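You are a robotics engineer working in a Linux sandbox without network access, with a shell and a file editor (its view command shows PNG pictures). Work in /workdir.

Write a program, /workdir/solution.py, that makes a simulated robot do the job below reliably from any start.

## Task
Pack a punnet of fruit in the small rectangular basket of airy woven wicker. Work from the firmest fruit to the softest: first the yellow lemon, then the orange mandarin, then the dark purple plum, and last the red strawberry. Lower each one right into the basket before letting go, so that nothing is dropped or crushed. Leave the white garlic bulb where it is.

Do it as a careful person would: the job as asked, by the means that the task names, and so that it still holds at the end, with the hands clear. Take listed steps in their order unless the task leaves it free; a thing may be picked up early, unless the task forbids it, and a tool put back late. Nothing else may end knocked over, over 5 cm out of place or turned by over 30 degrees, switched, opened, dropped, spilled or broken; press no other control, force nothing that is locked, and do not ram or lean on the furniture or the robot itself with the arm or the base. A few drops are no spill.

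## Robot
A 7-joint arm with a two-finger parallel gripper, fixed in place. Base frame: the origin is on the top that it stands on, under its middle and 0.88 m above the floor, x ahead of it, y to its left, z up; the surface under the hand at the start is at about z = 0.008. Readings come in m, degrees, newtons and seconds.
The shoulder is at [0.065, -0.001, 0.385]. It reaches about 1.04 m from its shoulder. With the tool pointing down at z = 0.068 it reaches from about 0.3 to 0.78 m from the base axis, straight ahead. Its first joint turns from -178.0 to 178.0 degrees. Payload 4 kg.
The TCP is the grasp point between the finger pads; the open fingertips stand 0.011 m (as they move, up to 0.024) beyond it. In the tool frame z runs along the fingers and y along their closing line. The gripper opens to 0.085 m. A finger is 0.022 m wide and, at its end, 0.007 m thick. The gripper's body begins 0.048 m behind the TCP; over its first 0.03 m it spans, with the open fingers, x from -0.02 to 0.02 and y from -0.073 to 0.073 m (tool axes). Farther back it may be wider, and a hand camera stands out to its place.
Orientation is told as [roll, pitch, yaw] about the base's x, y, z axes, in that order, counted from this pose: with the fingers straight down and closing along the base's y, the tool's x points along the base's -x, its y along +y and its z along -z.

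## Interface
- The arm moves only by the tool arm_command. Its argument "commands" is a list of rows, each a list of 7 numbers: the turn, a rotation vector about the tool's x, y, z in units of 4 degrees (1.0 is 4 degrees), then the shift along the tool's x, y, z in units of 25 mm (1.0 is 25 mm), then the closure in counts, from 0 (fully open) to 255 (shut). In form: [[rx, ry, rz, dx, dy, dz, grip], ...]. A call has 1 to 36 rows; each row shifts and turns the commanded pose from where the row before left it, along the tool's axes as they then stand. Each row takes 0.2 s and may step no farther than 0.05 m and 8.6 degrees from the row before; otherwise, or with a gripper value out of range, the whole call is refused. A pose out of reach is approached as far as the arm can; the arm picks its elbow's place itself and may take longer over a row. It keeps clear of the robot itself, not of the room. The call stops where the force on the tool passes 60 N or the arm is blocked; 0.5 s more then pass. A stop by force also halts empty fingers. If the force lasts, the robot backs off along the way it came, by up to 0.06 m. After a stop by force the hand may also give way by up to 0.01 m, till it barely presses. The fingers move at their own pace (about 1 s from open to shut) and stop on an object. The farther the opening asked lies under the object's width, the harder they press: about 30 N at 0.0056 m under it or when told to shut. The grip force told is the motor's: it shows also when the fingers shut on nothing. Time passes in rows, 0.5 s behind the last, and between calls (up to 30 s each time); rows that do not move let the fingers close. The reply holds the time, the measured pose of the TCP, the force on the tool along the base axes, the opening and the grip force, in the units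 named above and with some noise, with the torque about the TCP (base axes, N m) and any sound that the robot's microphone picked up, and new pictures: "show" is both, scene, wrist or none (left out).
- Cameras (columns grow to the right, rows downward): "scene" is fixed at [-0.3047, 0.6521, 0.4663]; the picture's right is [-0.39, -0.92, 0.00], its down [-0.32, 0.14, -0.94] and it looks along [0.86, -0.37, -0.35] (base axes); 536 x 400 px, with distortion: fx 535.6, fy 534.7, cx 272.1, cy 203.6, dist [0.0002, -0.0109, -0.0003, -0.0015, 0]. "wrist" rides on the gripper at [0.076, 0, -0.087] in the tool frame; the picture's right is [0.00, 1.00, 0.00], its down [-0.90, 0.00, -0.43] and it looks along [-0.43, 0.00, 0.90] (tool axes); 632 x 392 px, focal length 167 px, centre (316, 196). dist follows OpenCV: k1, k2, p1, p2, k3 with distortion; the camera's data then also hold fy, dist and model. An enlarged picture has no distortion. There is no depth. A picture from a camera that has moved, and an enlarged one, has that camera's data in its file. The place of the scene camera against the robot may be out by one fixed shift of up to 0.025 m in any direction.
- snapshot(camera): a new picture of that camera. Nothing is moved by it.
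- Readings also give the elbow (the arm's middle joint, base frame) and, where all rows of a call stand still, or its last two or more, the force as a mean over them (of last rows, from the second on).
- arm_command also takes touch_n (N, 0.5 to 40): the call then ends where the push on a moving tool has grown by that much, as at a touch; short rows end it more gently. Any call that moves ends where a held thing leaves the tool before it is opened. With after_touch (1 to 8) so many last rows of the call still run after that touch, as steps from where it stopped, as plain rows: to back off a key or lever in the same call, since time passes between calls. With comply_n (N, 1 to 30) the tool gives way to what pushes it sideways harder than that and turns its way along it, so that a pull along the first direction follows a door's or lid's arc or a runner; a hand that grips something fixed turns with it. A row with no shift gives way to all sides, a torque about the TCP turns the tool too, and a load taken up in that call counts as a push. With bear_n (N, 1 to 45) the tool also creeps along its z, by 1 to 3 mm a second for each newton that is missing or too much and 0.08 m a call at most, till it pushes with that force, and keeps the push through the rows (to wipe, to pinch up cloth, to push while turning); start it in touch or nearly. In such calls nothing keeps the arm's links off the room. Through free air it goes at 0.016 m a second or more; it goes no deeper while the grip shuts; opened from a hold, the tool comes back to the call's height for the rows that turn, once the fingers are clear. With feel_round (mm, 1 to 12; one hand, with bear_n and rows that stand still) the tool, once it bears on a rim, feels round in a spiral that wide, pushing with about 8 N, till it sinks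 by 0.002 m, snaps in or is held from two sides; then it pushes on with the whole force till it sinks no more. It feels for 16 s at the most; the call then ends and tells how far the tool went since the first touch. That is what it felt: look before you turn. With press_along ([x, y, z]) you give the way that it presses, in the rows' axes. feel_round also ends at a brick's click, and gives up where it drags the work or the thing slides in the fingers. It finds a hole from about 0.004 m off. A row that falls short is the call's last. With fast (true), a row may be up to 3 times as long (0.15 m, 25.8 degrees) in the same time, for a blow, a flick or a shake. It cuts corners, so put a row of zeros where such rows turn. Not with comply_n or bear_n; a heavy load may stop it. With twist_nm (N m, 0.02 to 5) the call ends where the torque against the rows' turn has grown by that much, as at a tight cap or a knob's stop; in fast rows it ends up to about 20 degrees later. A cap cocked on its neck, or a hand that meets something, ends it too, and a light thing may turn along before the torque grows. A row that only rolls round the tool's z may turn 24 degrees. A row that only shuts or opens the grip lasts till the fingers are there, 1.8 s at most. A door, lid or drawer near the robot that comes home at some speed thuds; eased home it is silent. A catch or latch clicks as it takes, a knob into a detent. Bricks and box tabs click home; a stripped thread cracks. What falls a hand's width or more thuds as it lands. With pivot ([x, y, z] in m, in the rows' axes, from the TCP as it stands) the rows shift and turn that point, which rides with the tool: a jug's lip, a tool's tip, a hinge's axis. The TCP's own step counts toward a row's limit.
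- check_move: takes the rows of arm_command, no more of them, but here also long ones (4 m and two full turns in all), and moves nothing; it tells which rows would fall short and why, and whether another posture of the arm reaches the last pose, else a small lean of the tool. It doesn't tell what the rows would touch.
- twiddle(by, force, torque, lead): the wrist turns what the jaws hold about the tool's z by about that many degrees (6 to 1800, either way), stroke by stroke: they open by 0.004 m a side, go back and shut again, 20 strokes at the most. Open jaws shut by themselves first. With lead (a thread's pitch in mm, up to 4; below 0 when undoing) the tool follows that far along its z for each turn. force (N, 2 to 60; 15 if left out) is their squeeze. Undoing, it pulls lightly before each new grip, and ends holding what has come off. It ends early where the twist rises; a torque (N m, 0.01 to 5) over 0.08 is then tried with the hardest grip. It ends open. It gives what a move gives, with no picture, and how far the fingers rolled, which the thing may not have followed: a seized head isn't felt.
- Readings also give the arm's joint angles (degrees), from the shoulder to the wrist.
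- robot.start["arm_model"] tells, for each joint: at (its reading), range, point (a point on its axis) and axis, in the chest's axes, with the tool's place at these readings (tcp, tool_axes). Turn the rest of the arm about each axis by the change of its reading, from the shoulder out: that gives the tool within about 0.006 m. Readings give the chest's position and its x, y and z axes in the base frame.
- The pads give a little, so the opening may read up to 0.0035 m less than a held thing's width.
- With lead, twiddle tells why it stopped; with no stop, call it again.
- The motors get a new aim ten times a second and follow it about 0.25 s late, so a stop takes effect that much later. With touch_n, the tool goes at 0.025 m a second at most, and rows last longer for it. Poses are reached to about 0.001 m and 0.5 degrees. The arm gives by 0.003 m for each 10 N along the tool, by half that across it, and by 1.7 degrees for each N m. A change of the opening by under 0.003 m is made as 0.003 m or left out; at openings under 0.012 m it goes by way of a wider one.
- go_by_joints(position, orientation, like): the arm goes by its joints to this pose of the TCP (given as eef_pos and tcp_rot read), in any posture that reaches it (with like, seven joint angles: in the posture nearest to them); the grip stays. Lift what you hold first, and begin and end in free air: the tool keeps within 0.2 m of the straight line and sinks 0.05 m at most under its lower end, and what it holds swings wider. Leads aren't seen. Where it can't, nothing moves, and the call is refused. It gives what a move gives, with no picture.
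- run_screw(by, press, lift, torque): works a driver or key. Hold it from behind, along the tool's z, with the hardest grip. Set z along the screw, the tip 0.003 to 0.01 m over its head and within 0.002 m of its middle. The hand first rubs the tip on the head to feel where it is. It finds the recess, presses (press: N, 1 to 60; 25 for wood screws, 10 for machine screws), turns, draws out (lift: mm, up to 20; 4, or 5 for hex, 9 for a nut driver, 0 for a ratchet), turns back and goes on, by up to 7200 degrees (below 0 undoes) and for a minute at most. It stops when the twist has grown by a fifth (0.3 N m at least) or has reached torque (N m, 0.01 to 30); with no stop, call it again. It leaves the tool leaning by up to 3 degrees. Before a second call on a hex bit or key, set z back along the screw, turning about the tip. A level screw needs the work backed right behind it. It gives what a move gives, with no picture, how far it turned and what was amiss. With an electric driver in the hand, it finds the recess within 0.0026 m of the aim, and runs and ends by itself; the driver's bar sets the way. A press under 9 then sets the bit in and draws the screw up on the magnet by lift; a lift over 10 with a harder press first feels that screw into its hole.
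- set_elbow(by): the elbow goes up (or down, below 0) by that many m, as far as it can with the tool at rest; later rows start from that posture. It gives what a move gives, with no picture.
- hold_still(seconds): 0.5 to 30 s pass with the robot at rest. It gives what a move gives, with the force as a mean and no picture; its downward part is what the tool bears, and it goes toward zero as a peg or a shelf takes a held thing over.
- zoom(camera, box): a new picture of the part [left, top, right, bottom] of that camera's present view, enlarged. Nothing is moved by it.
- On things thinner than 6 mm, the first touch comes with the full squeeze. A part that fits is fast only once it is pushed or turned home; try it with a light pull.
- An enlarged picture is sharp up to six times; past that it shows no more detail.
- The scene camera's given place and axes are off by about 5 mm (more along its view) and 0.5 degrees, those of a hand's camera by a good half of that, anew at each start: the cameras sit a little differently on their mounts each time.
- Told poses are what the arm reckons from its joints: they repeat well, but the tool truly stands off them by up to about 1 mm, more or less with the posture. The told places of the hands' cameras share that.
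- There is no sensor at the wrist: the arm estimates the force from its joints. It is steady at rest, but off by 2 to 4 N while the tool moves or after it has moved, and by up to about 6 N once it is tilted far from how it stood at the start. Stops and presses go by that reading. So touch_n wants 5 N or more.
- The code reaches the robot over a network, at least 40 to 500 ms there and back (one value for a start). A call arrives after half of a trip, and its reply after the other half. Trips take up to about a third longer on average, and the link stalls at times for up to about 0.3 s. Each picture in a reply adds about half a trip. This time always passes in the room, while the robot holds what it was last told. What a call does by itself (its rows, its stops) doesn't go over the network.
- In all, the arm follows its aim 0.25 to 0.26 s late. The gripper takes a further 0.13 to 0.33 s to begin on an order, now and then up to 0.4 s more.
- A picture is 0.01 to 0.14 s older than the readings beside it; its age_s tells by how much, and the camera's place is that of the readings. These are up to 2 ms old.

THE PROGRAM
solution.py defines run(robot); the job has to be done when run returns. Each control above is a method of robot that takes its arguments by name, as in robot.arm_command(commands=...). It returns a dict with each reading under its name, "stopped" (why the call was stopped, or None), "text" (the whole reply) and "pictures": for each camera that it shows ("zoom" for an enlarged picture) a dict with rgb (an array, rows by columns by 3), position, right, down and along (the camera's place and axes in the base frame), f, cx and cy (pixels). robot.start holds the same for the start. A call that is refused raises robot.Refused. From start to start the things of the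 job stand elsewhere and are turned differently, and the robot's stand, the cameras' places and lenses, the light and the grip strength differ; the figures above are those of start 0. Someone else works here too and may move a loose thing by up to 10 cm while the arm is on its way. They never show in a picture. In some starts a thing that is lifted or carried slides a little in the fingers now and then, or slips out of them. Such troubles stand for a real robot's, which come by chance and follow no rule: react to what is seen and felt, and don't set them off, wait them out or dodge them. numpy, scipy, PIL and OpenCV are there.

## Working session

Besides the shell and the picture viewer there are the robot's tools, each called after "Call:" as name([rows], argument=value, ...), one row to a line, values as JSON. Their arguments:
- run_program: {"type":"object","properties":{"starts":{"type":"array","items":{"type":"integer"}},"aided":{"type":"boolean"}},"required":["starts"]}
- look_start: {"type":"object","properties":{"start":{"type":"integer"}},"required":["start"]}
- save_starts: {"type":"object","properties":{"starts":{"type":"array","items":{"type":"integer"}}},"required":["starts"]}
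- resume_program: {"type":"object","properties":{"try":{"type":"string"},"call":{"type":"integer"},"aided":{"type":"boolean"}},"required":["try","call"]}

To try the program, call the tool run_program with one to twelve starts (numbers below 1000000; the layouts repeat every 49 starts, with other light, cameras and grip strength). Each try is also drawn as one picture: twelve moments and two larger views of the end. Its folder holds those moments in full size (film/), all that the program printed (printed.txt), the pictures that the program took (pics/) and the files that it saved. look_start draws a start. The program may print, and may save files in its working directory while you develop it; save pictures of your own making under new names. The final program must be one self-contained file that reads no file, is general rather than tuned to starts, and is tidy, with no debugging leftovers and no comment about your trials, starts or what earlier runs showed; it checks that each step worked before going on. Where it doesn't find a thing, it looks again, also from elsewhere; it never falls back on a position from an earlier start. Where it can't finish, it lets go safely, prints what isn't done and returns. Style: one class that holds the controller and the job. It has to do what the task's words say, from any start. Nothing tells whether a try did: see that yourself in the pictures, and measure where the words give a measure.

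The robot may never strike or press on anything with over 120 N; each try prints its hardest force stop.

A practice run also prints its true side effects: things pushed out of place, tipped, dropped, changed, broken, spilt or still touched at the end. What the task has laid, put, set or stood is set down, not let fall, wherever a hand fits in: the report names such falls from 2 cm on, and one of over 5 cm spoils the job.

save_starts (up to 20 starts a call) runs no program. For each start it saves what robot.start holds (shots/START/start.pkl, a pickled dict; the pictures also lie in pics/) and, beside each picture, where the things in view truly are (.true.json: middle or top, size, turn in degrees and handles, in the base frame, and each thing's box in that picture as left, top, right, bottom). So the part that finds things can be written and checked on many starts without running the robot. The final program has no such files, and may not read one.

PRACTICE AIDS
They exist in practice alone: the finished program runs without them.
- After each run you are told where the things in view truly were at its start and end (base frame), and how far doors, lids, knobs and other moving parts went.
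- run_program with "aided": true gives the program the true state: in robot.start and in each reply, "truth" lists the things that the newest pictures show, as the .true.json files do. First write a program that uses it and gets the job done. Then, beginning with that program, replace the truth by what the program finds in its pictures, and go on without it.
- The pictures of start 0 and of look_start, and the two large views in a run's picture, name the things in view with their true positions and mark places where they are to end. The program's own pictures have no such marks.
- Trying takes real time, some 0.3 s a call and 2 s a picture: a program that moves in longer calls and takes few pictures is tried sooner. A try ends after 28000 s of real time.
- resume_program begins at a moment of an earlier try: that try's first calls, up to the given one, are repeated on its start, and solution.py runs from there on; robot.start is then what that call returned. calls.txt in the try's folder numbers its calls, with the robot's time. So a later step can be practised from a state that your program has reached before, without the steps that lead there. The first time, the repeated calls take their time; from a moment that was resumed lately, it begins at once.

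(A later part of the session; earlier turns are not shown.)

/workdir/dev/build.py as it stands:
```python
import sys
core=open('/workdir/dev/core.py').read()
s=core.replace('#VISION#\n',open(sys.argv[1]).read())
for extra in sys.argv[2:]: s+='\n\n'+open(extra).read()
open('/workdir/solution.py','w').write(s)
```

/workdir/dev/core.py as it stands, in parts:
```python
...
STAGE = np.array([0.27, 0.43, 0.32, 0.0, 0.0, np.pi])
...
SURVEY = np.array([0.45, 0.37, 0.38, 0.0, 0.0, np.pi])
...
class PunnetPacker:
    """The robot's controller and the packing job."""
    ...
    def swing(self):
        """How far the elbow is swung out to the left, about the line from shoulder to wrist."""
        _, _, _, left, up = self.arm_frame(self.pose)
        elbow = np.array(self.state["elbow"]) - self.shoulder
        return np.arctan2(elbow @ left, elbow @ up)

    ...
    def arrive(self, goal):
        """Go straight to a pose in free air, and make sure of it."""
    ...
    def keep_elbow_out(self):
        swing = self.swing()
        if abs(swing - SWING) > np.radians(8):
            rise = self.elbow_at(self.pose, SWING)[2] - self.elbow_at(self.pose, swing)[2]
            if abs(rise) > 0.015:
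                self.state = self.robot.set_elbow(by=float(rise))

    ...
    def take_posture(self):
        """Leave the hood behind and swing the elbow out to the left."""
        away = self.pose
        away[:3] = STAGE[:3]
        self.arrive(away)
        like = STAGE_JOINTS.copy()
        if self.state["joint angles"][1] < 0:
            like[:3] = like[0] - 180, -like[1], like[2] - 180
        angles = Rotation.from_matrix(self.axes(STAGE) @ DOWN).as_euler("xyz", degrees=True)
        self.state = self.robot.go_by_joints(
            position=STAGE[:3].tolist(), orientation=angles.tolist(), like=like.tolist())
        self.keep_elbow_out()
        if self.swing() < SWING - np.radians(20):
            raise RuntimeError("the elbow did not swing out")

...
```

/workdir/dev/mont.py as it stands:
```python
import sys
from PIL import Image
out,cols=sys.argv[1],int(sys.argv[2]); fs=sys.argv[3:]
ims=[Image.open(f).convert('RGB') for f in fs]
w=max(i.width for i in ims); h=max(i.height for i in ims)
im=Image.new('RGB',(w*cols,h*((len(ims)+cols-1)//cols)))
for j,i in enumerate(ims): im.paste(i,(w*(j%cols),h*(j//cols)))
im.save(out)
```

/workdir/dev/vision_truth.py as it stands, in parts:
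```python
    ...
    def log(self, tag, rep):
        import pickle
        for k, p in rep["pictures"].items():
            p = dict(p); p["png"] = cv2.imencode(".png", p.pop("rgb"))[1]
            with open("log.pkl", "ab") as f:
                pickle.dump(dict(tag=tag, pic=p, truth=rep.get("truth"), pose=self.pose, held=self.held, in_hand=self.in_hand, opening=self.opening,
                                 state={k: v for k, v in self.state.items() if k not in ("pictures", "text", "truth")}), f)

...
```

View /workdir/runs/008_start1/film.png

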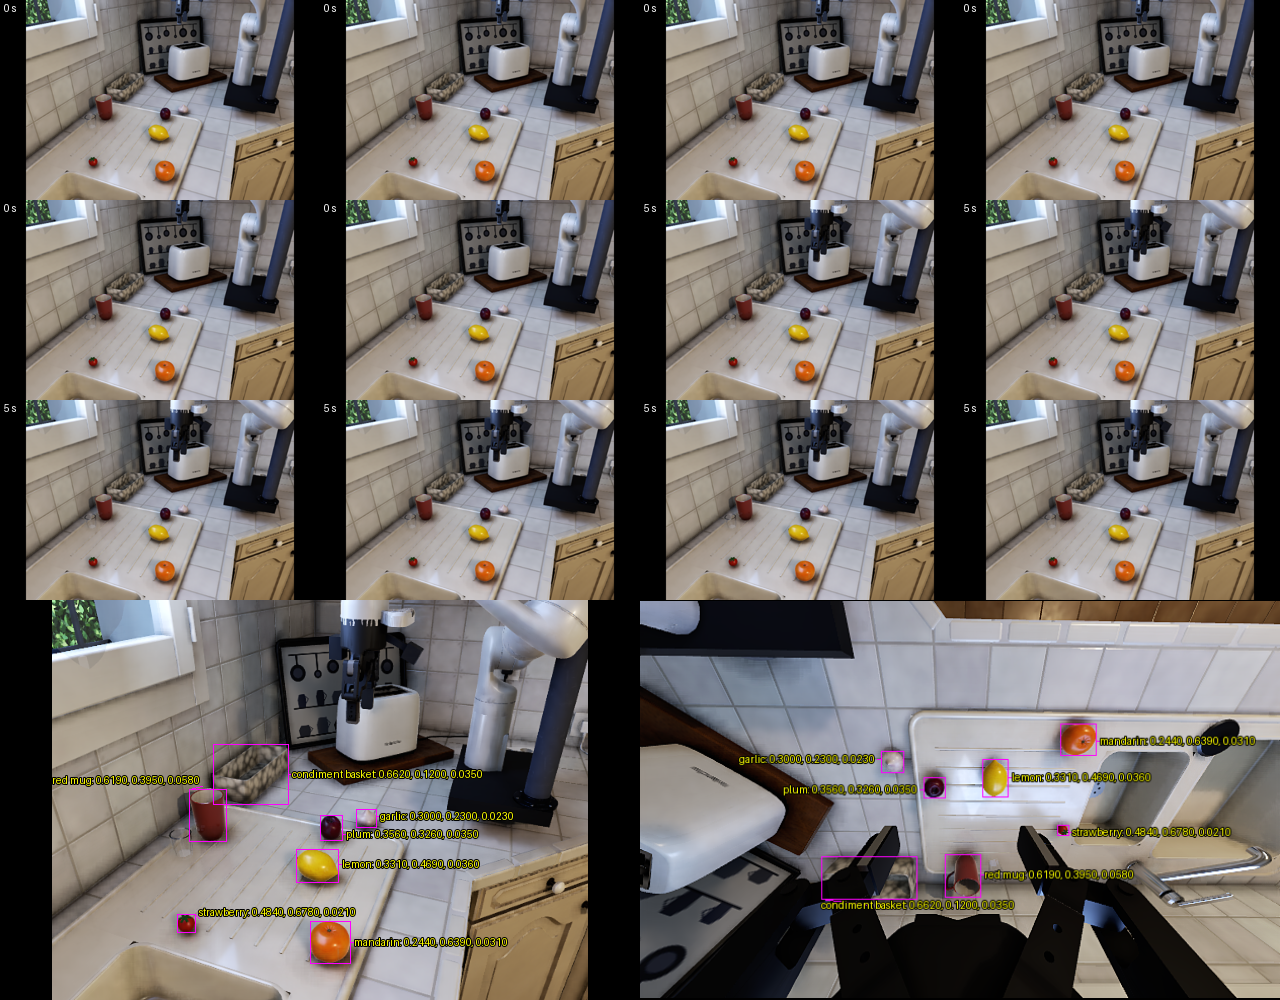

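```bash
cd /workdir; python3 - <<'E'
import re
s=open('dev/core.py').read()
s=s.replace('''        away = self.pose
        away[:3] = STAGE[:3]
        self.arrive(away)
''','''        away = self.pose
        away[5] += (np.arctan2(STAGE[1], STAGE[0]) - np.arctan2(away[1], away[0])
                    - 0.5 * np.radians(self.state["joint angles"][6]))
        away[:3] = STAGE[:3]
        self.arrive(away)
''')
open('dev/core.py','w').write(s)
s=open('dev/vision_truth.py').read()
s=s.replace("in_hand=self.in_hand, opening","in_hand=self.in_hand and tuple(self.in_hand), opening")
open('dev/vision_truth.py','w').write(s)
open('dev/trace.py','w').write('''
_cmd = PunnetPacker.command
def _traced(self, rows, **o):
    try:
        _cmd(self, rows, **o)
    finally:
        s = self.state
        with open("trace.txt", "a") as f:
            print(s["time"], len(rows), o, s["eef_pos"], s["tcp_rot"], "j", s["joint angles"], "sw", round(np.degrees(self.swing())), "F", s["force"], "w", s["grip_width"], s["grasp_force"], "STOP " + s["stopped"] if s["stopped"] else "", [l for l in s["text"].split("\\\\n") if "short" in l or "sound" in l], file=f)
PunnetPacker.command = _traced
''')
E
python3 dev/build.py dev/vision_truth.py dev/trace.py; tail -12 solution.py
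```

```text
_cmd = PunnetPacker.command
def _traced(self, rows, **o):
    try:
        _cmd(self, rows, **o)
    finally:
        s = self.state
        with open("trace.txt", "a") as f:
            print(s["time"], len(rows), o, s["eef_pos"], s["tcp_rot"], "j", s["joint angles"], "sw", round(np.degrees(self.swing())), "F", s["force"], "w", s["grip_width"], s["grasp_force"], "STOP " + s["stopped"] if s["stopped"] else "", [l for l in s["text"].split("\\n") if "short" in l or "sound" in l], file=f)
PunnetPacker.command = _traced
```

Call:
run_program(starts=[0,1], aided=true)

```text
start 0: the program ran to its end; ended at 153 s after 116 calls; force stops 0; side effects: none; picture: runs/009_start0/film.png
truly, at the start (base frame, m): lemon middle [0.405, 0.503, 0.036], turned 131.0 degrees; condiment basket middle [0.565, 0.173, 0.035], turned -157.0 degrees; mandarin middle [0.435, 0.642, 0.031], turned 16.0 degrees; plum middle [0.287, 0.554, 0.035], turned 84.0 degrees; strawberry middle [0.318, 0.356, 0.021], turned 24.0 degrees; garlic middle [0.3, 0.23, 0.023], turned -90.0 degrees
truly, at the end (base frame, m): lemon middle [0.624, 0.2, 0.032], turned 115.0 degrees; condiment basket middle [0.565, 0.173, 0.035], turned -157.0 degrees; mandarin middle [0.499, 0.162, 0.027], turned -114.0 degrees; plum middle [0.567, 0.149, 0.031], turned 46.0 degrees; strawberry middle [0.558, 0.195, 0.017], turned 19.0 degrees; red mug middle [0.619, 0.395, 0.058], turned -60.0 degrees; garlic middle [0.3, 0.23, 0.023], turned -90.0 degrees; small glass middle [0.62, 0.5, 0.036], turned -90.0 degrees; toaster middle [0.379, -0.163, 0.125], turned -40.0 degrees
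truly, parts that move: tap spout turns from -10 (shut) to 70 (open) degrees: 0 at the start, 0 to 0 on the way, 0 at the end
stage [106.8, 52.4, 88.5, 88.7, -52.2, 89.7, -18.8] 7.2
survey [77.1, 50.0, 82.0, 68.2, -50.3, 98.1, -8.9] 61.70704904819978 -7.215626536565827 9.7
lemon held 0.0561 6.3 lean [ -0.   0. 131.] j7 -65.8 23.4
   basket [ 0.565  0.173 -2.74 ] j7 -45.0 -46 swing 69 {} 28.3
lemon: setting it down with 6 mm of room
   basket [ 0.565  0.173 -2.74 ] j7 -23.7 -24 swing 67 {} 30.3
   basket [ 0.565  0.173 -2.74 ] j7 -46.1 -47 swing 69 {'lemon': ([-65.0, -2.0, 32.0], 30)} 43.0
mandarin held 0.0583 11.4 lean [   5.   -3. -117.] j7 19.2 60.5
   basket [ 0.565  0.173 -2.74 ] j7 -45.8 -46 swing 69 {'lemon': ([-65.0, -2.0, 32.0], 30)} 67.4
mandarin: setting it down with 8 mm of room
   basket [ 0.565  0.173 -2.74 ] j7 -44.4 -45 swing 69 {'lemon': ([-65.0, -2.0, 32.0], 30)} 69.4
   basket [ 0.565  0.173 -2.74 ] j7 -46.2 -47 swing 68 {'lemon': ([-65.0, -2.0, 32.0], 30), 'mandarin': ([65.0, -16.0, 27.0], 0)} 83.7
plum held 0.0471 7.5 lean [  0.   0. 163.] j7 -44.5 100.5
   basket [ 0.565  0.173 -2.74 ] j7 -45.9 -46 swing 67 {'lemon': ([-65.0, -2.0, 32.0], 30), 'mandarin': ([65.0, -16.0, 27.0], 0)} 106.2
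plum: setting it down with 6 mm of room
   basket [ 0.565  0.173 -2.74 ] j7 -24.8 -25 swing 68 {'lemon': ([-65.0, -2.0, 32.0], 30), 'mandarin': ([65.0, -16.0, 27.0], 0)} 108.4
   basket [ 0.565  0.173 -2.74 ] j7 -45.8 -46 swing 68 {'lemon': ([-65.0, -2.0, 32.0], 30), 'mandarin': ([65.0, -16.0, 27.0], 0), 'plum': ([8.0, 23.0, 31.0], 0)} 121.0
strawberry held 0.0279 2.5 lean [  0.   0. 123.] j7 -45.5 133.8
   basket [ 0.565  0.173 -2.74 ] j7 -46.2 -47 swing 68 {'lemon': ([-65.0, -2.0, 32.0], 30), 'mandarin': ([65.0, -16.0, 27.0], 0), 'plum': ([8.0, 23.0, 31.0], 0)} 138.6
strawberry: setting it down with 5 mm of room
   basket [ 0.565  0.173 -2.74 ] j7 -28.4 -28 swing 67 {'lemon': ([-65.0, -2.0, 32.0], 30), 'mandarin': ([65.0, -16.0, 27.0], 0), 'plum': ([8.0, 23.0, 31.0], 0)} 140.8
   basket [ 0.565  0.173 -2.74 ] j7 -45.9 -46 swing 68 {'lemon': ([-65.0, -2.0, 32.0], 30), 'mandarin': ([65.0, -16.0, 27.0], 0), 'plum': ([8.0, 23.0, 31.0], 0), 'strawberry': ([-2.0, -23.0, 17.0], 0)} 153.1
packed ['lemon', 'mandarin', 'plum', 'strawberry']

start 1: the program crashed; ended at 4 s after 2 calls; force stops 0; side effects: none; picture: runs/009_start1/film.png
truly, at the start (base frame, m): lemon middle [0.331, 0.469, 0.036], turned 3.0 degrees; condiment basket middle [0.662, 0.12, 0.035], turned -90.0 degrees; mandarin middle [0.244, 0.639, 0.031], turned 114.0 degrees; plum middle [0.356, 0.326, 0.035], turned -63.0 degrees; strawberry middle [0.484, 0.678, 0.021], turned 30.0 degrees; toaster lever middle [0.359, -0.187, 0.157], slid to -0.0 (shut 0.0, open 0.076); toaster middle [0.379, -0.163, 0.125], turned -40.0 degrees; garlic middle [0.3, 0.23, 0.023], turned -90.0 degrees; toaster board middle [0.365, -0.18, 0.015], turned -130.0 degrees
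truly, at the end (base frame, m): lemon middle [0.331, 0.469, 0.036], turned 3.0 degrees; condiment basket middle [0.662, 0.12, 0.035], turned -90.0 degrees; mandarin middle [0.244, 0.639, 0.031], turned 114.0 degrees; plum middle [0.356, 0.326, 0.035], turned -63.0 degrees; strawberry middle [0.484, 0.678, 0.021], turned 30.0 degrees; garlic middle [0.3, 0.23, 0.023], turned -90.0 degrees; red mug middle [0.619, 0.395, 0.058], turned -60.0 degrees
truly, parts that move: toaster lever slides from 0 (shut) to 76 (open) mm: -0 at the start, -0 to -0 on the way, -0 at the end
Traceback (most recent call last):
  File "solution.py", line 774, in run
    PunnetPacker(robot).run()
    ~~~~~~~~~~~~~~~~~~~~~~~^^
  File "solution.py", line 764, in run
    self.take_posture()
    ~~~~~~~~~~~~~~~~~^^
  File "solution.py", line 288, in take_posture
    self.state = self.robot.go_by_joints(
                 ~~~~~~~~~~~~~~~~~~~~~~~^
Refused: it found no way there; nothing moved
```

View /workdir/runs/009_start0/film.png

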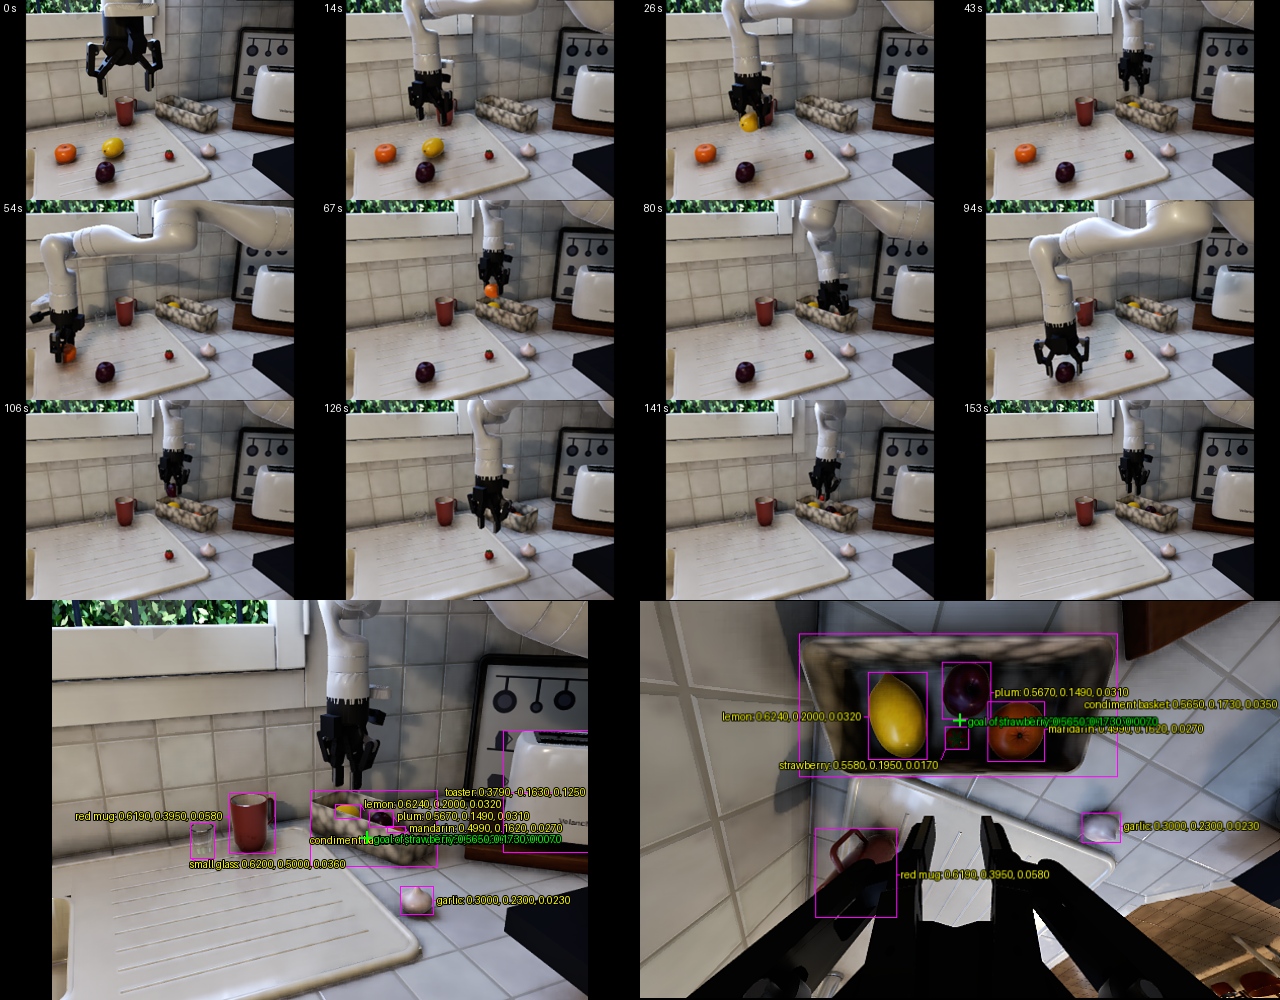

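```bash
cd /workdir; cat runs/009_start1/trace.txt; head -50 runs/009_start0/trace.txt | cut -c1-250
```

```text
4.0 17 {} [0.27, 0.4303, 0.3193] [0.0, 0.3, 124.0] j [-83.1, -39.3, -117.7, 85.7, -34.9, 76.4, -87.7] sw 40 F [-0.3, -0.4, 0.3] w 0.0851 0.0  []
2.4 9 {} [0.27, 0.4302, 0.32] [-0.2, 0.2, -64.8] j [75.5, 27.5, 18.1, 87.7, -9.3, 66.3, 59.6] sw 9 F [-0.1, 0.3, -0.1] w 0.0853 0.1  []
9.7 7 {} [0.4503, 0.3697, 0.3796] [-0.2, -0.1, -179.9] j [77.1, 50.0, 82.0, 68.2, -50.3, 98.1, -8.9] sw 62 F [-0.5, -0.5, -1.0] w 0.0853 0.0  []
14.2 14 {} [0.4045, 0.5031, 0.1363] [-0.1, 0.0, 131.0] j [84.6, 74.6, 76.2, 69.7, -70.6, 82.8, -67.0] sw 70 F [-0.6, -1.8, -0.5] w 0.0725 0.0  []
15.5 1 {} [0.4061, 0.5027, 0.1326] [-0.1, 0.0, 131.0] j [84.3, 74.8, 75.9, 69.6, -70.7, 82.5, -66.9] sw 70 F [-0.4, -1.4, -1.7] w 0.0725 0.1  []
16.6 2 {} [0.405, 0.5031, 0.0967] [0.2, 0.0, 131.0] j [84.2, 78.0, 74.6, 70.0, -73.1, 80.2, -66.4] sw 70 F [-1.2, 0.5, -1.4] w 0.0725 0.1  []
19.8 11 {'touch_n': 6.0} [0.4047, 0.503, 0.0429] [0.2, 0.0, 131.0] j [83.8, 82.5, 72.2, 69.8, -76.4, 76.3, -65.8] sw 70 F [-1.3, 1.2, -0.8] w 0.0725 0.0  []
25.6 6 {} [0.4043, 0.5031, 0.1286] [0.1, 0.1, 130.9] j [84.6, 75.6, 76.5, 69.6, -71.5, 82.9, -66.9] sw 71 F [0.3, -0.3, -2.9] w 0.0561 6.5  []
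28.3 10 {} [0.5361, 0.2418, 0.154] [-0.3, -0.3, 113.2] j [63.5, 70.2, 79.4, 88.8, -70.1, 80.5, -45.0] sw 69 F [-0.8, 1.3, -2.2] w 0.0561 6.2  []
30.3 3 {} [0.6025, 0.1891, 0.1276] [-17.4, 0.4, 112.9] j [58.7, 71.2, 76.8, 100.9, -89.7, 66.0, -23.7] sw 67 F [-0.5, 0.7, -1.4] w 0.0561 6.6  []
35.0 17 {'touch_n': 6.0} [0.6249, 0.1981, 0.0495] [-17.5, 0.3, 113.0] j [55.6, 79.3, 70.8, 95.6, -97.5, 61.9, -23.6] sw 68 F [-1.2, 2.7, -1.1] w 0.0561 6.9  []
37.2 6 {'touch_n': 6.0} [0.6277, 0.1997, 0.0394] [-17.5, 0.3, 112.9] j [55.3, 80.2, 69.9, 94.8, -98.2, 61.1, -23.7] sw 68 F [-1.1, 1.8, -1.3] w 0.0561 6.9  []
40.1 4 {} [0.619, 0.1968, 0.0681] [-17.9, 0.0, 113.0] j [56.3, 77.1, 71.8, 97.6, -96.5, 62.7, -22.7] sw 67 F [0.6, -0.9, -1.4] w 0.0632 0.1  []
41.5 3 {} [0.6068, 0.1912, 0.1135] [-17.5, -0.1, 113.0] j [57.9, 72.6, 75.6, 100.0, -91.4, 65.6, -23.4] sw 67 F [-0.4, 0.5, -0.2] w 0.0632 0.1  []
43.0 4 {} [0.5356, 0.2409, 0.1546] [0.0, 0.3, 112.8] j [63.7, 70.2, 79.4, 88.4, -69.3, 80.4, -46.1] sw 69 F [1.0, 0.4, 0.4] w 0.0632 0.1  []
47.9 19 {} [0.4277, 0.6328, 0.1321] [0.4, 6.0, -117.0] j [74.2, 77.4, 63.6, 36.6, -63.1, 79.6, 21.4] sw 60 F [0.4, -1.1, -1.9] w 0.0763 0.1  []
48.9 1 {} [0.4305, 0.6338, 0.1312] [0.2, 6.0, -117.1] j [73.7, 77.6, 63.5, 35.7, -63.2, 79.7, 21.0] sw 60 F [-0.8, -1.1, -0.9] w 0.0763 0.0  []
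50.2 1 {} [0.4291, 0.6334, 0.1286] [0.2, 6.1, -117.1] j [74.1, 77.6, 63.3, 36.6, -63.2, 79.1, 21.5] sw 60 F [-0.5, 0.2, -0.4] w 0.0763 0.0  []
51.3 2 {} [0.4326, 0.6362, 0.0842] [0.2, 6.0, -117.1] j [73.0, 81.3, 61.6, 34.9, -63.4, 75.9, 20.8] sw 59 F [-0.5, 0.5, 0.8] w 0.0763 0.1  []
54.5 10 {'touch_n': 6.0} [0.4349, 0.6416, 0.0386] [0.2, 6.1, -117.1] j [71.8, 86.0, 62.3, 31.0, -65.7, 73.9, 19.1] sw 61 F [0.7, 0.5, 0.3] w 0.0763 0.0  []
62.9 7 {} [0.4288, 0.6338, 0.1308] [0.3, 6.1, -117.1] j [74.1, 77.7, 64.2, 36.2, -63.8, 79.6, 21.3] sw 61 F [-0.2, 1.4, -1.9] w 0.0583 11.9  []
67.4 19 {} [0.5353, 0.2418, 0.1547] [-0.1, 0.1, 112.9] j [63.6, 70.0, 79.2, 88.6, -69.5, 80.2, -45.8] sw 69 F [0.3, 1.5, -0.4] w 0.0583 11.5  []
69.4 3 {} [0.5242, 0.1704, 0.1312] [14.3, -0.2, 113.2] j [53.2, 74.0, 76.0, 80.3, -61.4, 89.6, -44.4] sw 69 F [0.7, 1.0, -2.8] w 0.0583 10.9  []
74.4 18 {'touch_n': 6.0} [0.5067, 0.1628, 0.0471] [13.9, 0.1, 113.1] j [54.3, 80.9, 72.0, 85.6, -68.1, 81.9, -41.1] sw 70 F [0.4, -0.6, -2.6] w 0.0583 10.9  []
76.8 6 {'touch_n': 6.0} [0.5048, 0.1617, 0.0383] [13.9, 0.1, 113.1] j [54.3, 81.4, 71.2, 86.0, -68.6, 80.8, -40.8] sw 69 F [0.4, 0.9, 0.1] w 0.0583 11.4 STOP stopped in row 6: the force on the tool changed by as much as was asked; the commanded pose 
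77.9 2 {'touch_n': 6.0} [0.5047, 0.1618, 0.038] [13.8, 0.2, 113.1] j [54.4, 81.4, 71.1, 86.2, -68.6, 80.6, -40.8] sw 69 F [0.3, -0.1, 4.0] w 0.058 11.1  []
81.1 4 {} [0.5112, 0.1649, 0.066] [13.8, 0.1, 113.1] j [54.0, 78.7, 72.2, 84.8, -65.9, 82.7, -42.1] sw 68 F [-0.9, -0.2, -0.5] w 0.0645 0.0  []
82.4 3 {} [0.5215, 0.1689, 0.1125] [13.8, 0.1, 113.1] j [53.7, 75.3, 75.0, 82.0, -62.7, 87.1, -43.8] sw 69 F [-0.6, -0.1, 0.0] w 0.0645 0.1  []
83.7 3 {} [0.5358, 0.2422, 0.1549] [0.2, 0.1, 113.0] j [63.4, 69.8, 78.7, 88.0, -68.9, 80.2, -46.2] sw 68 F [-0.8, -0.6, -1.6] w 0.0645 0.1  []
87.9 14 {} [0.2856, 0.5543, 0.1358] [0.0, -0.2, 163.1] j [97.2, 72.2, 72.6, 72.7, -67.6, 79.7, -46.3] sw 66 F [0.5, 0.4, 1.7] w 0.0645 0.0  []
88.8 1 {} [0.2871, 0.5537, 0.1349] [-0.1, -0.2, 163.0] j [97.0, 72.2, 72.5, 72.8, -67.7, 79.5, -46.1] sw 65 F [0.8, -0.2, 0.8] w 0.0645 0.0  []
90.3 2 {} [0.2884, 0.5538, 0.0954] [0.0, 0.3, 163.0] j [96.8, 75.1, 70.1, 73.3, -69.2, 75.8, -45.7] sw 65 F [0.2, 0.6, -1.2] w 0.0645 0.0  []
93.5 11 {'touch_n': 6.0} [0.2867, 0.5543, 0.044] [0.0, -0.2, 163.0] j [96.3, 80.0, 68.5, 73.1, -73.7, 72.9, -44.5] sw 66 F [0.2, -0.7, 0.1] w 0.0645 0.2  []
102.7 6 {} [0.2869, 0.5544, 0.1251] [0.0, -0.2, 163.0] j [96.9, 72.9, 71.7, 72.8, -67.9, 78.6, -46.1] sw 65 F [0.2, -0.8, -1.5] w 0.0471 7.1  []
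106.2 14 {} [0.535, 0.2424, 0.1559] [-0.1, -0.2, 113.1] j [63.3, 69.1, 78.0, 88.5, -68.6, 79.4, -45.9] sw 67 F [-0.1, 0.3, -1.1] w 0.0471 7.0  []
108.4 4 {} [0.5609, 0.1585, 0.1259] [-0.2, 5.9, 125.1] j [58.6, 71.9, 77.5, 93.4, -69.8, 71.6, -24.8] sw 68 F [2.1, -0.4, -1.7] w 0.0471 7.1  []
112.8 15 {'touch_n': 6.0} [0.5641, 0.1535, 0.053] [-0.2, 6.0, 125.1] j [56.6, 78.1, 71.9, 93.5, -76.4, 66.0, -22.7] sw 68 F [-0.5, -0.6, -1.3] w 0.0471 7.0  []
115.2 7 {'touch_n': 6.0} [0.5647, 0.1528, 0.0411] [-0.3, 6.0, 125.0] j [56.4, 79.5, 71.6, 93.3, -77.9, 65.7, -22.2] sw 68 F [-0.1, -0.1, 0.9] w 0.0471 6.9  []
118.0 4 {} [0.5628, 0.1559, 0.07] [0.1, 5.9, 125.1] j [57.1, 76.6, 73.1, 93.2, -74.4, 67.4, -23.6] sw 68 F [-1.4, -0.6, -1.7] w 0.0536 0.1  []
119.3 3 {} [0.5608, 0.1594, 0.1129] [0.1, 5.8, 125.1] j [58.3, 72.8, 76.2, 93.1, -70.4, 70.6, -25.1] sw 68 F [-1.3, -0.4, -2.2] w 0.0536 0.1  []
121.0 4 {} [0.5348, 0.2423, 0.1549] [-0.1, 0.3, 113.2] j [63.8, 69.6, 78.7, 88.6, -68.9, 79.6, -45.8] sw 68 F [0.0, -0.3, -1.8] w 0.0536 0.1  []
123.9 9 {} [0.3178, 0.3555, 0.1219] [-0.2, 0.1, 123.0] j [97.2, 68.7, 78.2, 109.6, -73.1, 72.3, -49.4] sw 66 F [0.0, -1.1, -1.0] w 0.0437 0.1  []
125.2 1 {} [0.3183, 0.3561, 0.1267] [0.2, -0.5, 123.5] j [96.6, 67.9, 78.2, 109.2, -72.4, 72.8, -49.0] sw 66 F [0.3, -0.4, -1.1] w 0.0437 0.0  []
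126.1 1 {} [0.3183, 0.3564, 0.1266] [0.3, 0.2, 123.0] j [97.0, 68.3, 78.5, 108.8, -71.9, 72.9, -50.3] sw 66 F [0.8, -0.4, -1.1] w 0.0437 0.0  []
127.4 2 {} [0.3172, 0.3552, 0.0706] [-0.1, -0.1, 122.5] j [95.6, 73.5, 73.2, 110.2, -79.7, 69.1, -47.2] sw 66 F [-0.2, 0.2, -1.6] w 0.0437 0.2  []
129.8 7 {'touch_n': 6.0} [0.3189, 0.356, 0.0364] [-0.1, -0.1, 123.1] j [94.6, 77.2, 70.3, 109.5, -84.0, 67.5, -45.5] sw 66 F [0.0, -1.4, 1.3] w 0.0437 0.1  []
136.0 6 {} [0.3188, 0.3561, 0.1208] [-0.2, -0.2, 123.1] j [96.7, 68.3, 77.4, 109.5, -73.0, 71.7, -49.3] sw 66 F [-0.3, 0.4, -1.9] w 0.0279 2.2  []
138.6 9 {} [0.536, 0.2424, 0.1556] [0.3, 0.2, 113.3] j [63.3, 69.7, 78.6, 87.8, -68.6, 80.2, -46.2] sw 68 F [-1.5, -2.4, -1.5] w 0.0279 2.2  []
140.8 3 {} [0.5492, 0.1931, 0.1208] [-4.9, 1.3, 118.8] j [60.6, 70.7, 76.2, 97.1, -75.7, 71.2, -28.4] sw 67 F [-0.3, 0.7, -0.5] w 0.0279 2.3  []
145.3 16 {'touch_n': 6.0} [0.5557, 0.1945, 0.0442] [-4.1, 1.4, 118.7] j [58.3, 77.8, 70.3, 94.9, -82.0, 66.6, -27.7] sw 66 F [-1.3, -1.6, -0.8] w 0.0279 1.5  []
147.5 6 {'touch_n': 6.0} [0.5559, 0.1953, 0.033] [-4.1, 1.4, 118.7] j [58.1, 78.7, 69.3, 94.6, -82.9, 65.7, -27.5] sw 66 F [-0.6, -0.4, -1.3] w 0.0276 2.4  []
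```

```bash
cd /workdir; ls runs/009_start1/film runs/009_start0/film; python3 dev/mont.py pics/m.png 3 shots/{0,1,3,12,13,15}/pics/000_wrist.png; python3 - <<'E'
import pickle
s=pickle.load(open('/workdir/shots/1/start.pkl','rb'))
print(s['text']); print(s['arm_model'])
E
```

```text
runs/009_start0/film:
00_0s.png
01_14s.png
02_26s.png
03_43s.png
04_54s.png
05_67s.png
06_80s.png
07_94s.png
08_106s.png
09_126s.png
10_141s.png
11_153s.png

runs/009_start1/film:
00_0s.png
01_0s.png
02_0s.png
03_0s.png
04_0s.png
05_0s.png
06_4s.png
07_4s.png
08_4s.png
09_4s.png
10_4s.png
11_4s.png
time: 0.0
eef_pos: [0.3739, 0.0464, 0.39]
tcp_rot: [0.0, -0.1, 0.0]
force: [0.0, 0.0, 0.0]
wrist_torque: [0.0, 0.0, 0.0]
grip_width: 0.0851
grasp_force: 0.0
joint angles: [-106.0, -30.7, -78.5, 105.4, -30.4, 82.4, -146.3]
elbow: [0.1109, 0.214, 0.7431]
chest position: [0.0, 0.0, 0.3848]
chest axes: [[1.0, -0.0002, 0.0], [0.0002, 1.0, 0.0], [0.0, 0.0, 1.0]]
{'at': [-106.04, -30.7, -78.51, 105.37, -30.35, 82.41, -146.31], 'range': [[-175.0, 175.0], [-126.0, 126.0], [-175.0, 175.0], [2.0, 145.0], [-175.0, 175.0], [-117.0, 117.0], [-175.0, 175.0]], 'point': [[0.06, 0.0, -0.1283], [0.0548, 0.0015, 0.0], [0.0784, 0.1065, 0.1809], [0.1108, 0.2145, 0.3586], [0.2855, 0.1047, 0.3284], [0.373, 0.0466, 0.3146], [0.3735, 0.0467, 0.1472]], 'axis': [[0.0, 0.0, 1.0], [0.9611, -0.2764, 0.0], [-0.1411, -0.4906, -0.8599], [0.4243, 0.7548, -0.5003], [-0.8251, 0.5498, 0.1298], [0.5546, 0.8321, 0.0009], [-0.0024, 0.0006, 1.0]], 'slides': [False, False, False, False, False, False, False], 'tcp': [0.3738, 0.0466, 0.0051], 'tool_axes': [[-1.0, -0.0001, -0.0024], [-0.0001, 1.0, -0.0006], [0.0024, -0.0006, -1.0]]}
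```

View /workdir/pics/m.png

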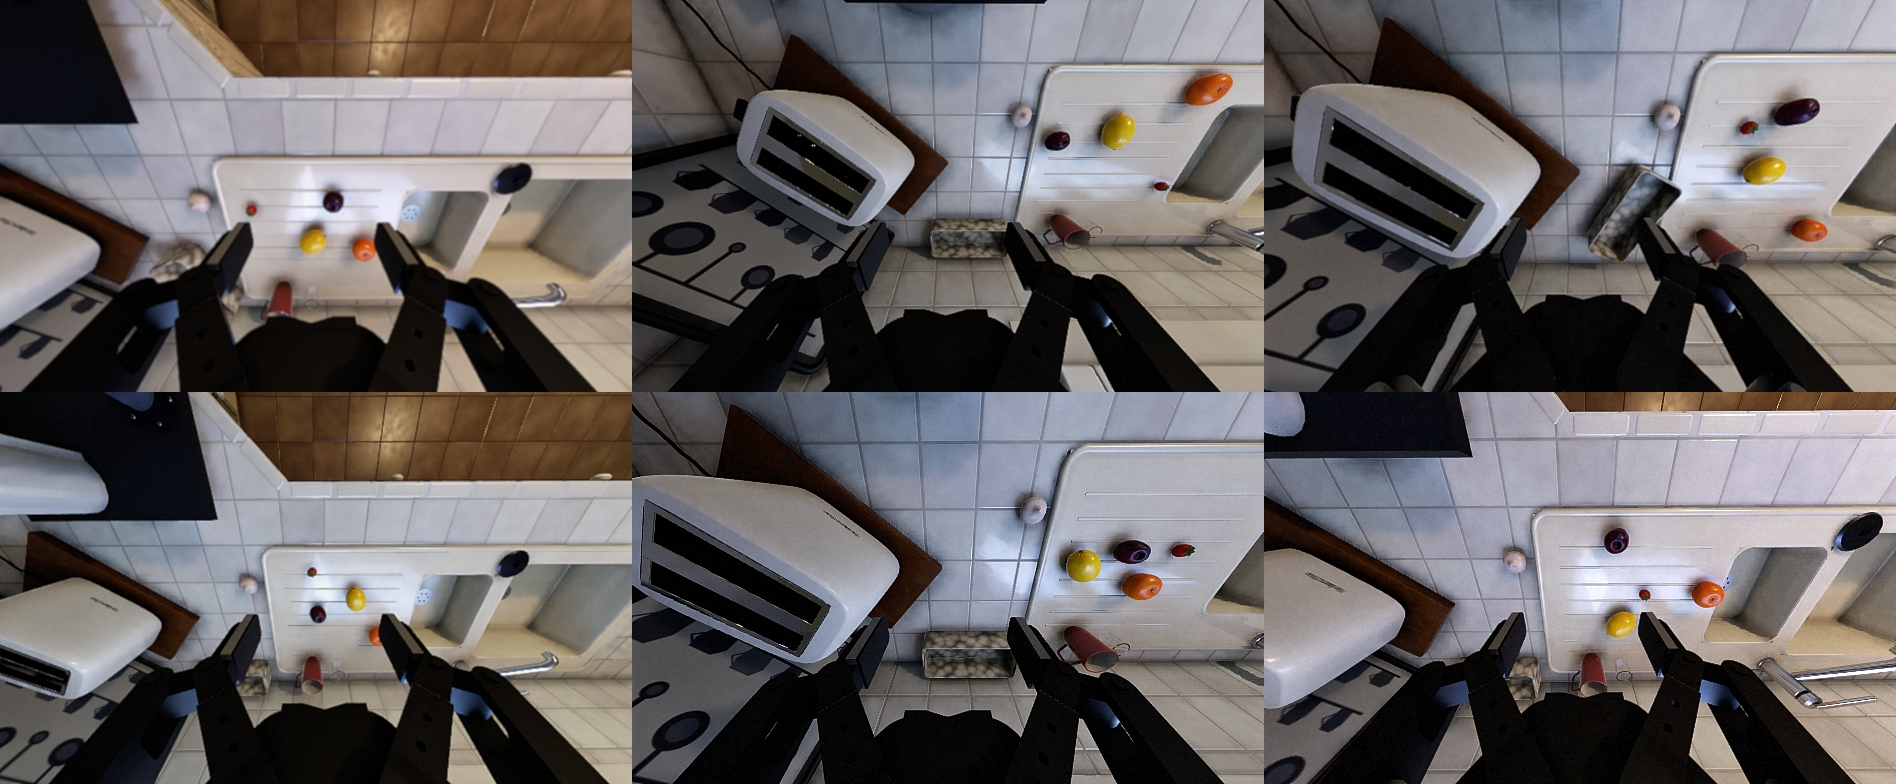

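View /workdir/runs/009_start1/film.png

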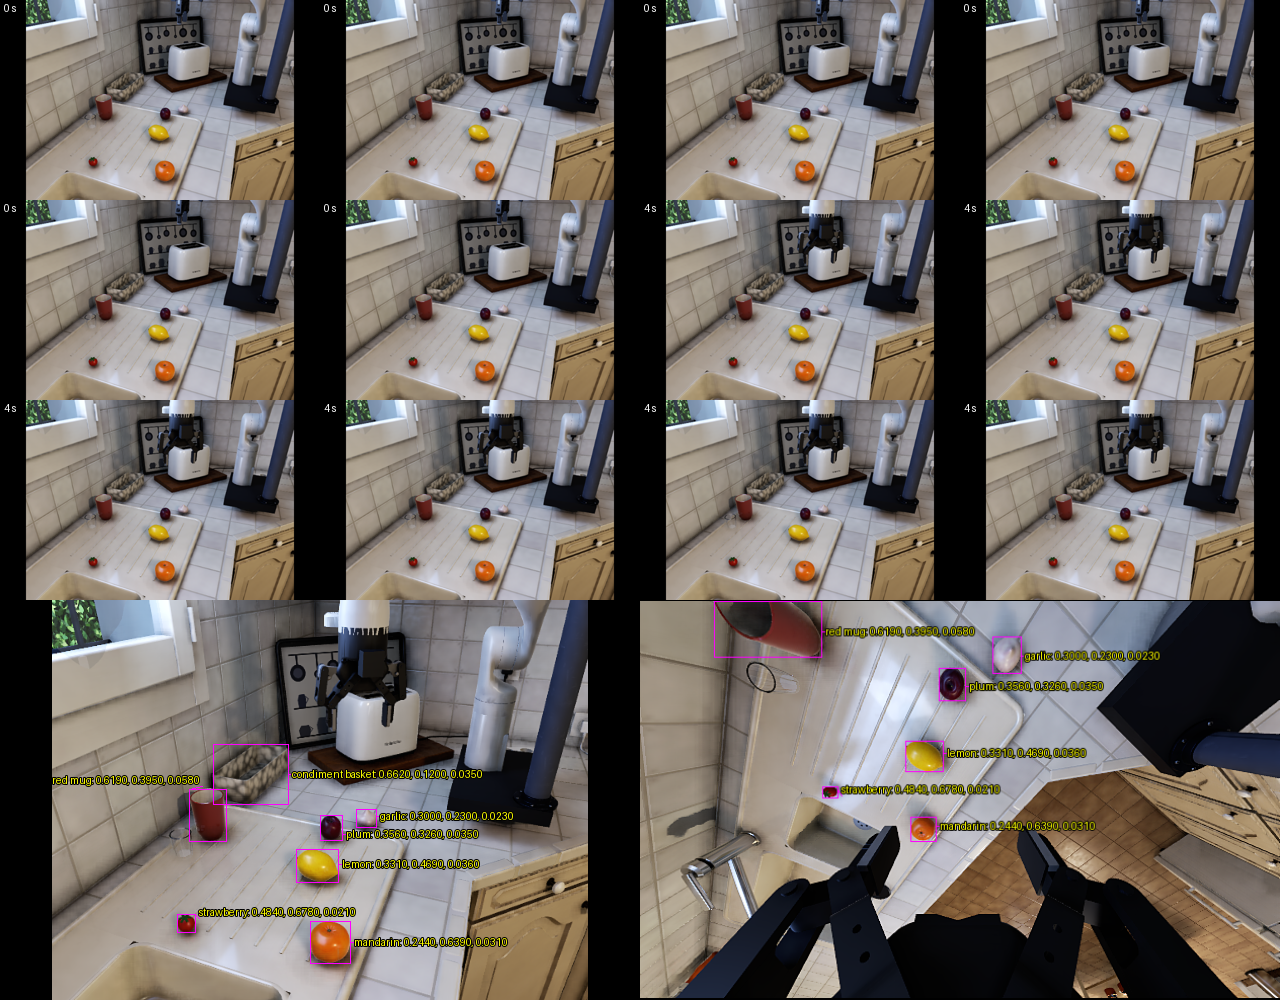

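```bash
cd /workdir; cat > dev/x1.py <<'E'
def run(robot):
    p = PunnetPacker(robot)
    def show(t): print(t, p.state["time"], p.state["eef_pos"], p.state["tcp_rot"], p.state["joint angles"], "swing", round(np.degrees(p.swing())), p.state["elbow"], p.state["stopped"])
    away = p.pose
    away[5] += (np.arctan2(STAGE[1], STAGE[0]) - np.arctan2(away[1], away[0]) - 0.5 * np.radians(p.state["joint angles"][6]))
    away[:3] = STAGE[:3]
    p.arrive(away); show("stage")
    p.keep_elbow_out(); show("elbow"); print(p.state["text"])
    angles = [0, 0, 180]
    for like in ([-103, -52, -98, 68, -52, 96, -9], [77, 52, 82, 68, -52, 96, -9]):
        try:
            p.state = robot.go_by_joints(position=SURVEY[:3].tolist(), orientation=angles, like=like); show("joints")
            p.keep_elbow_out(); show("elbow")
        except robot.Refused as e:
            print("refused", like, e)
        for xy in ((0.24, 0.32), (0.42, 0.33), (0.24, 0.64), (0.42, 0.33)):
            p.arrive(np.array([*xy, 0.15, 0, 0, 2.6])); show("at")
            p.keep_elbow_out(); show("elbow")
        p.arrive(SURVEY); show("survey")
E
python3 dev/build.py dev/vision_truth.py dev/trace.py dev/x1.py
```

```text
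(no output)
```

Call:
run_program(starts=[1], aided=true)

```text
start 1: the program crashed; ended at 44 s after 16 calls; force stops 0; side effects: none; picture: runs/010_start1/film.png
truly, at the start (base frame, m): lemon middle [0.331, 0.469, 0.036], turned 3.0 degrees; condiment basket middle [0.662, 0.12, 0.035], turned -90.0 degrees; mandarin middle [0.244, 0.639, 0.031], turned 114.0 degrees; plum middle [0.356, 0.326, 0.035], turned -63.0 degrees; strawberry middle [0.484, 0.678, 0.021], turned 30.0 degrees; toaster lever middle [0.359, -0.187, 0.157], slid to -0.0 (shut 0.0, open 0.076); toaster middle [0.379, -0.163, 0.125], turned -40.0 degrees; garlic middle [0.3, 0.23, 0.023], turned -90.0 degrees; toaster board middle [0.365, -0.18, 0.015], turned -130.0 degrees
truly, at the end (base frame, m): lemon middle [0.331, 0.469, 0.036], turned 3.0 degrees; condiment basket middle [0.662, 0.12, 0.035], turned -90.0 degrees; mandarin middle [0.244, 0.639, 0.031], turned 114.0 degrees; plum middle [0.356, 0.326, 0.035], turned -63.0 degrees; strawberry middle [0.484, 0.678, 0.021], turned 30.0 degrees; garlic middle [0.3, 0.23, 0.023], turned -90.0 degrees; red mug middle [0.619, 0.395, 0.058], turned -60.0 degrees; small glass middle [0.62, 0.5, 0.036], turned -90.0 degrees
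truly, parts that move: toaster lever slides from 0 (shut) to 76 (open) mm: -0 at the start, -0 to -0 on the way, -0 at the end; corner drawer slides from 0 (shut) to 288 (open) mm: 0 at the start, 0 to 0 on the way, 0 at the end
, 119.4, -63.8, 59.7, -27.3] swing 52 [-0.0269, 0.3359, 0.6231] None
at 16.1 [0.4201, 0.3298, 0.1505] [0.3, -0.1, 148.7] [-103.6, -61.3, -112.0, 95.2, -60.9, 68.4, -23.9] swing 56 [0.1331, 0.365, 0.5818] None
elbow 17.3 [0.4202, 0.3306, 0.1503] [0.1, 0.1, 148.8] [-100.4, -69.1, -100.4, 95.2, -69.6, 78.4, -19.6] swing 69 [0.1191, 0.3911, 0.529] None
at 20.3 [0.239, 0.6393, 0.1504] [0.2, 0.2, 149.0] [-86.9, -77.2, -103.4, 48.0, -71.3, 89.0, -77.7] swing 73 [0.0251, 0.4101, 0.472] None
elbow 20.3 [0.239, 0.6393, 0.1504] [0.2, 0.2, 149.0] [-86.9, -77.2, -103.4, 48.0, -71.3, 89.0, -77.7] swing 73 [0.0251, 0.4101, 0.472] None
at 24.1 [0.4196, 0.3296, 0.1497] [0.1, 0.2, 149.2] [-100.4, -68.8, -100.9, 95.6, -69.4, 77.7, -19.0] swing 68 [0.119, 0.3901, 0.5311] None
elbow 24.1 [0.4196, 0.3296, 0.1497] [0.1, 0.2, 149.2] [-100.4, -68.8, -100.9, 95.6, -69.4, 77.7, -19.0] swing 68 [0.119, 0.3901, 0.5311] None
survey 26.5 [0.45, 0.3696, 0.3801] [-0.2, 0.2, 179.6] [-106.2, -51.9, -96.6, 65.3, -52.7, 99.9, -7.7] swing 65 [0.1417, 0.3251, 0.64] None
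joints 33.2 [0.4693, 0.2167, 0.4925] [-17.4, 29.8, -149.8] [-36.5, 7.5, -53.0, 95.6, -22.0, 57.7, 28.0] swing -10 [0.095, -0.0359, 0.803] the arm was blocked; the commanded pose is now the measured one
elbow 36.5 [0.4716, 0.2132, 0.4957] [-15.3, 30.2, -149.5] [-53.8, 23.7, -91.9, 95.1, 11.0, 54.8, -0.8] swing -36 [0.147, -0.139, 0.7729] the arm was blocked (upper arm on something outside); the commanded pose is now the measured one
at 40.1 [0.2398, 0.3202, 0.1498] [0.1, -0.1, 148.7] [42.4, 35.5, -25.0, 120.0, 28.8, 30.4, -119.9] swing -16 [0.2429, 0.1588, 0.729] None
elbow 42.6 [0.24, 0.3214, 0.1526] [-0.3, 0.4, 149.4] [19.8, 52.8, -64.7, 119.3, 64.0, 53.8, -152.6] swing -48 [0.3749, 0.1038, 0.644] the arm was blocked (upper arm on something outside); the commanded pose is now the measured one
Traceback (most recent call last):
  File "solution.py", line 805, in run
    p.arrive(np.array([*xy, 0.15, 0, 0, 2.6])); show("at")
    ~~~~~~~~^^^^^^^^^^^^^^^^^^^^^^^^^^^^^^^^^^
  File "solution.py", line 218, in arrive
    raise RuntimeError(f"the arm was stopped: {stopped}")
RuntimeError: the arm was stopped: stopped in row 3: the arm was blocked (upper arm on something outside); the commanded pose is now the measured one
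```

```bash
cd /workdir; head -22 runs/010_start1/printed.txt
```

```text
stage 4.0 [0.2704, 0.43, 0.3188] [0.2, 0.1, 124.0] [-83.2, -39.5, -117.4, 85.8, -35.4, 76.5, -87.2] swing 40 [0.0128, 0.2681, 0.706] None
elbow 5.5 [0.2699, 0.4305, 0.3194] [0.0, 0.0, 123.9] [-77.8, -49.5, -98.3, 85.7, -49.0, 86.5, -77.0] swing 58 [-0.021, 0.314, 0.6531] None
time: 5.5
eef_pos: [0.2699, 0.4305, 0.3194]
tcp_rot: [0.0, 0.0, 123.9]
force: [0.0, -0.2, -0.6]
wrist_torque: [0.01, -0.01, -0.02]
grip_width: 0.0851
grasp_force: 0.1
joint angles: [-77.8, -49.5, -98.3, 85.7, -49.0, 86.5, -77.0]
elbow: [-0.021, 0.314, 0.6531]
out of reach, approached as far as the arm can: row 1
chest position: [0.0, 0.0, 0.3848]
chest axes: [[1.0, 0.0, 0.0], [0.0, 1.0, 0.0], [0.0, 0.0, 1.0]]
joints 9.7 [0.4503, 0.3702, 0.3799] [0.0, -0.1, -179.9] [-106.8, -51.2, -98.6, 64.8, -51.4, 99.4, -8.1] swing 63 [0.1439, 0.3211, 0.644] None
elbow 9.7 [0.4503, 0.3702, 0.3799] [0.0, -0.1, -179.9] [-106.8, -51.2, -98.6, 64.8, -51.4, 99.4, -8.1] swing 63 [0.1439, 0.3211, 0.644] None
at 13.2 [0.2398, 0.3195, 0.1493] [0.1, 0.1, 148.7] [-77.6, -54.7, -108.2, 119.5, -63.9, 59.5, -27.4] swing 52 [-0.028, 0.336, 0.623] None
elbow 14.1 [0.24, 0.3197, 0.1496] [0.1, 0.0, 148.8] [-77.7, -54.7, -108.2, 119.4, -63.8, 59.7, -27.3] swing 52 [-0.0269, 0.3359, 0.6231] None
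at 16.1 [0.4201, 0.3298, 0.1505] [0.3, -0.1, 148.7] [-103.6, -61.3, -112.0, 95.2, -60.9, 68.4, -23.9] swing 56 [0.1331, 0.365, 0.5818] None
elbow 17.3 [0.4202, 0.3306, 0.1503] [0.1, 0.1, 148.8] [-100.4, -69.1, -100.4, 95.2, -69.6, 78.4, -19.6] swing 69 [0.1191, 0.3911, 0.529] None
at 20.3 [0.239, 0.6393, 0.1504] [0.2, 0.2, 149.0] [-86.9, -77.2, -103.4, 48.0, -71.3, 89.0, -77.7] swing 73 [0.0251, 0.4101, 0.472] None
elbow 20.3 [0.239, 0.6393, 0.1504] [0.2, 0.2, 149.0] [-86.9, -77.2, -103.4, 48.0, -71.3, 89.0, -77.7] swing 73 [0.0251, 0.4101, 0.472] None
```

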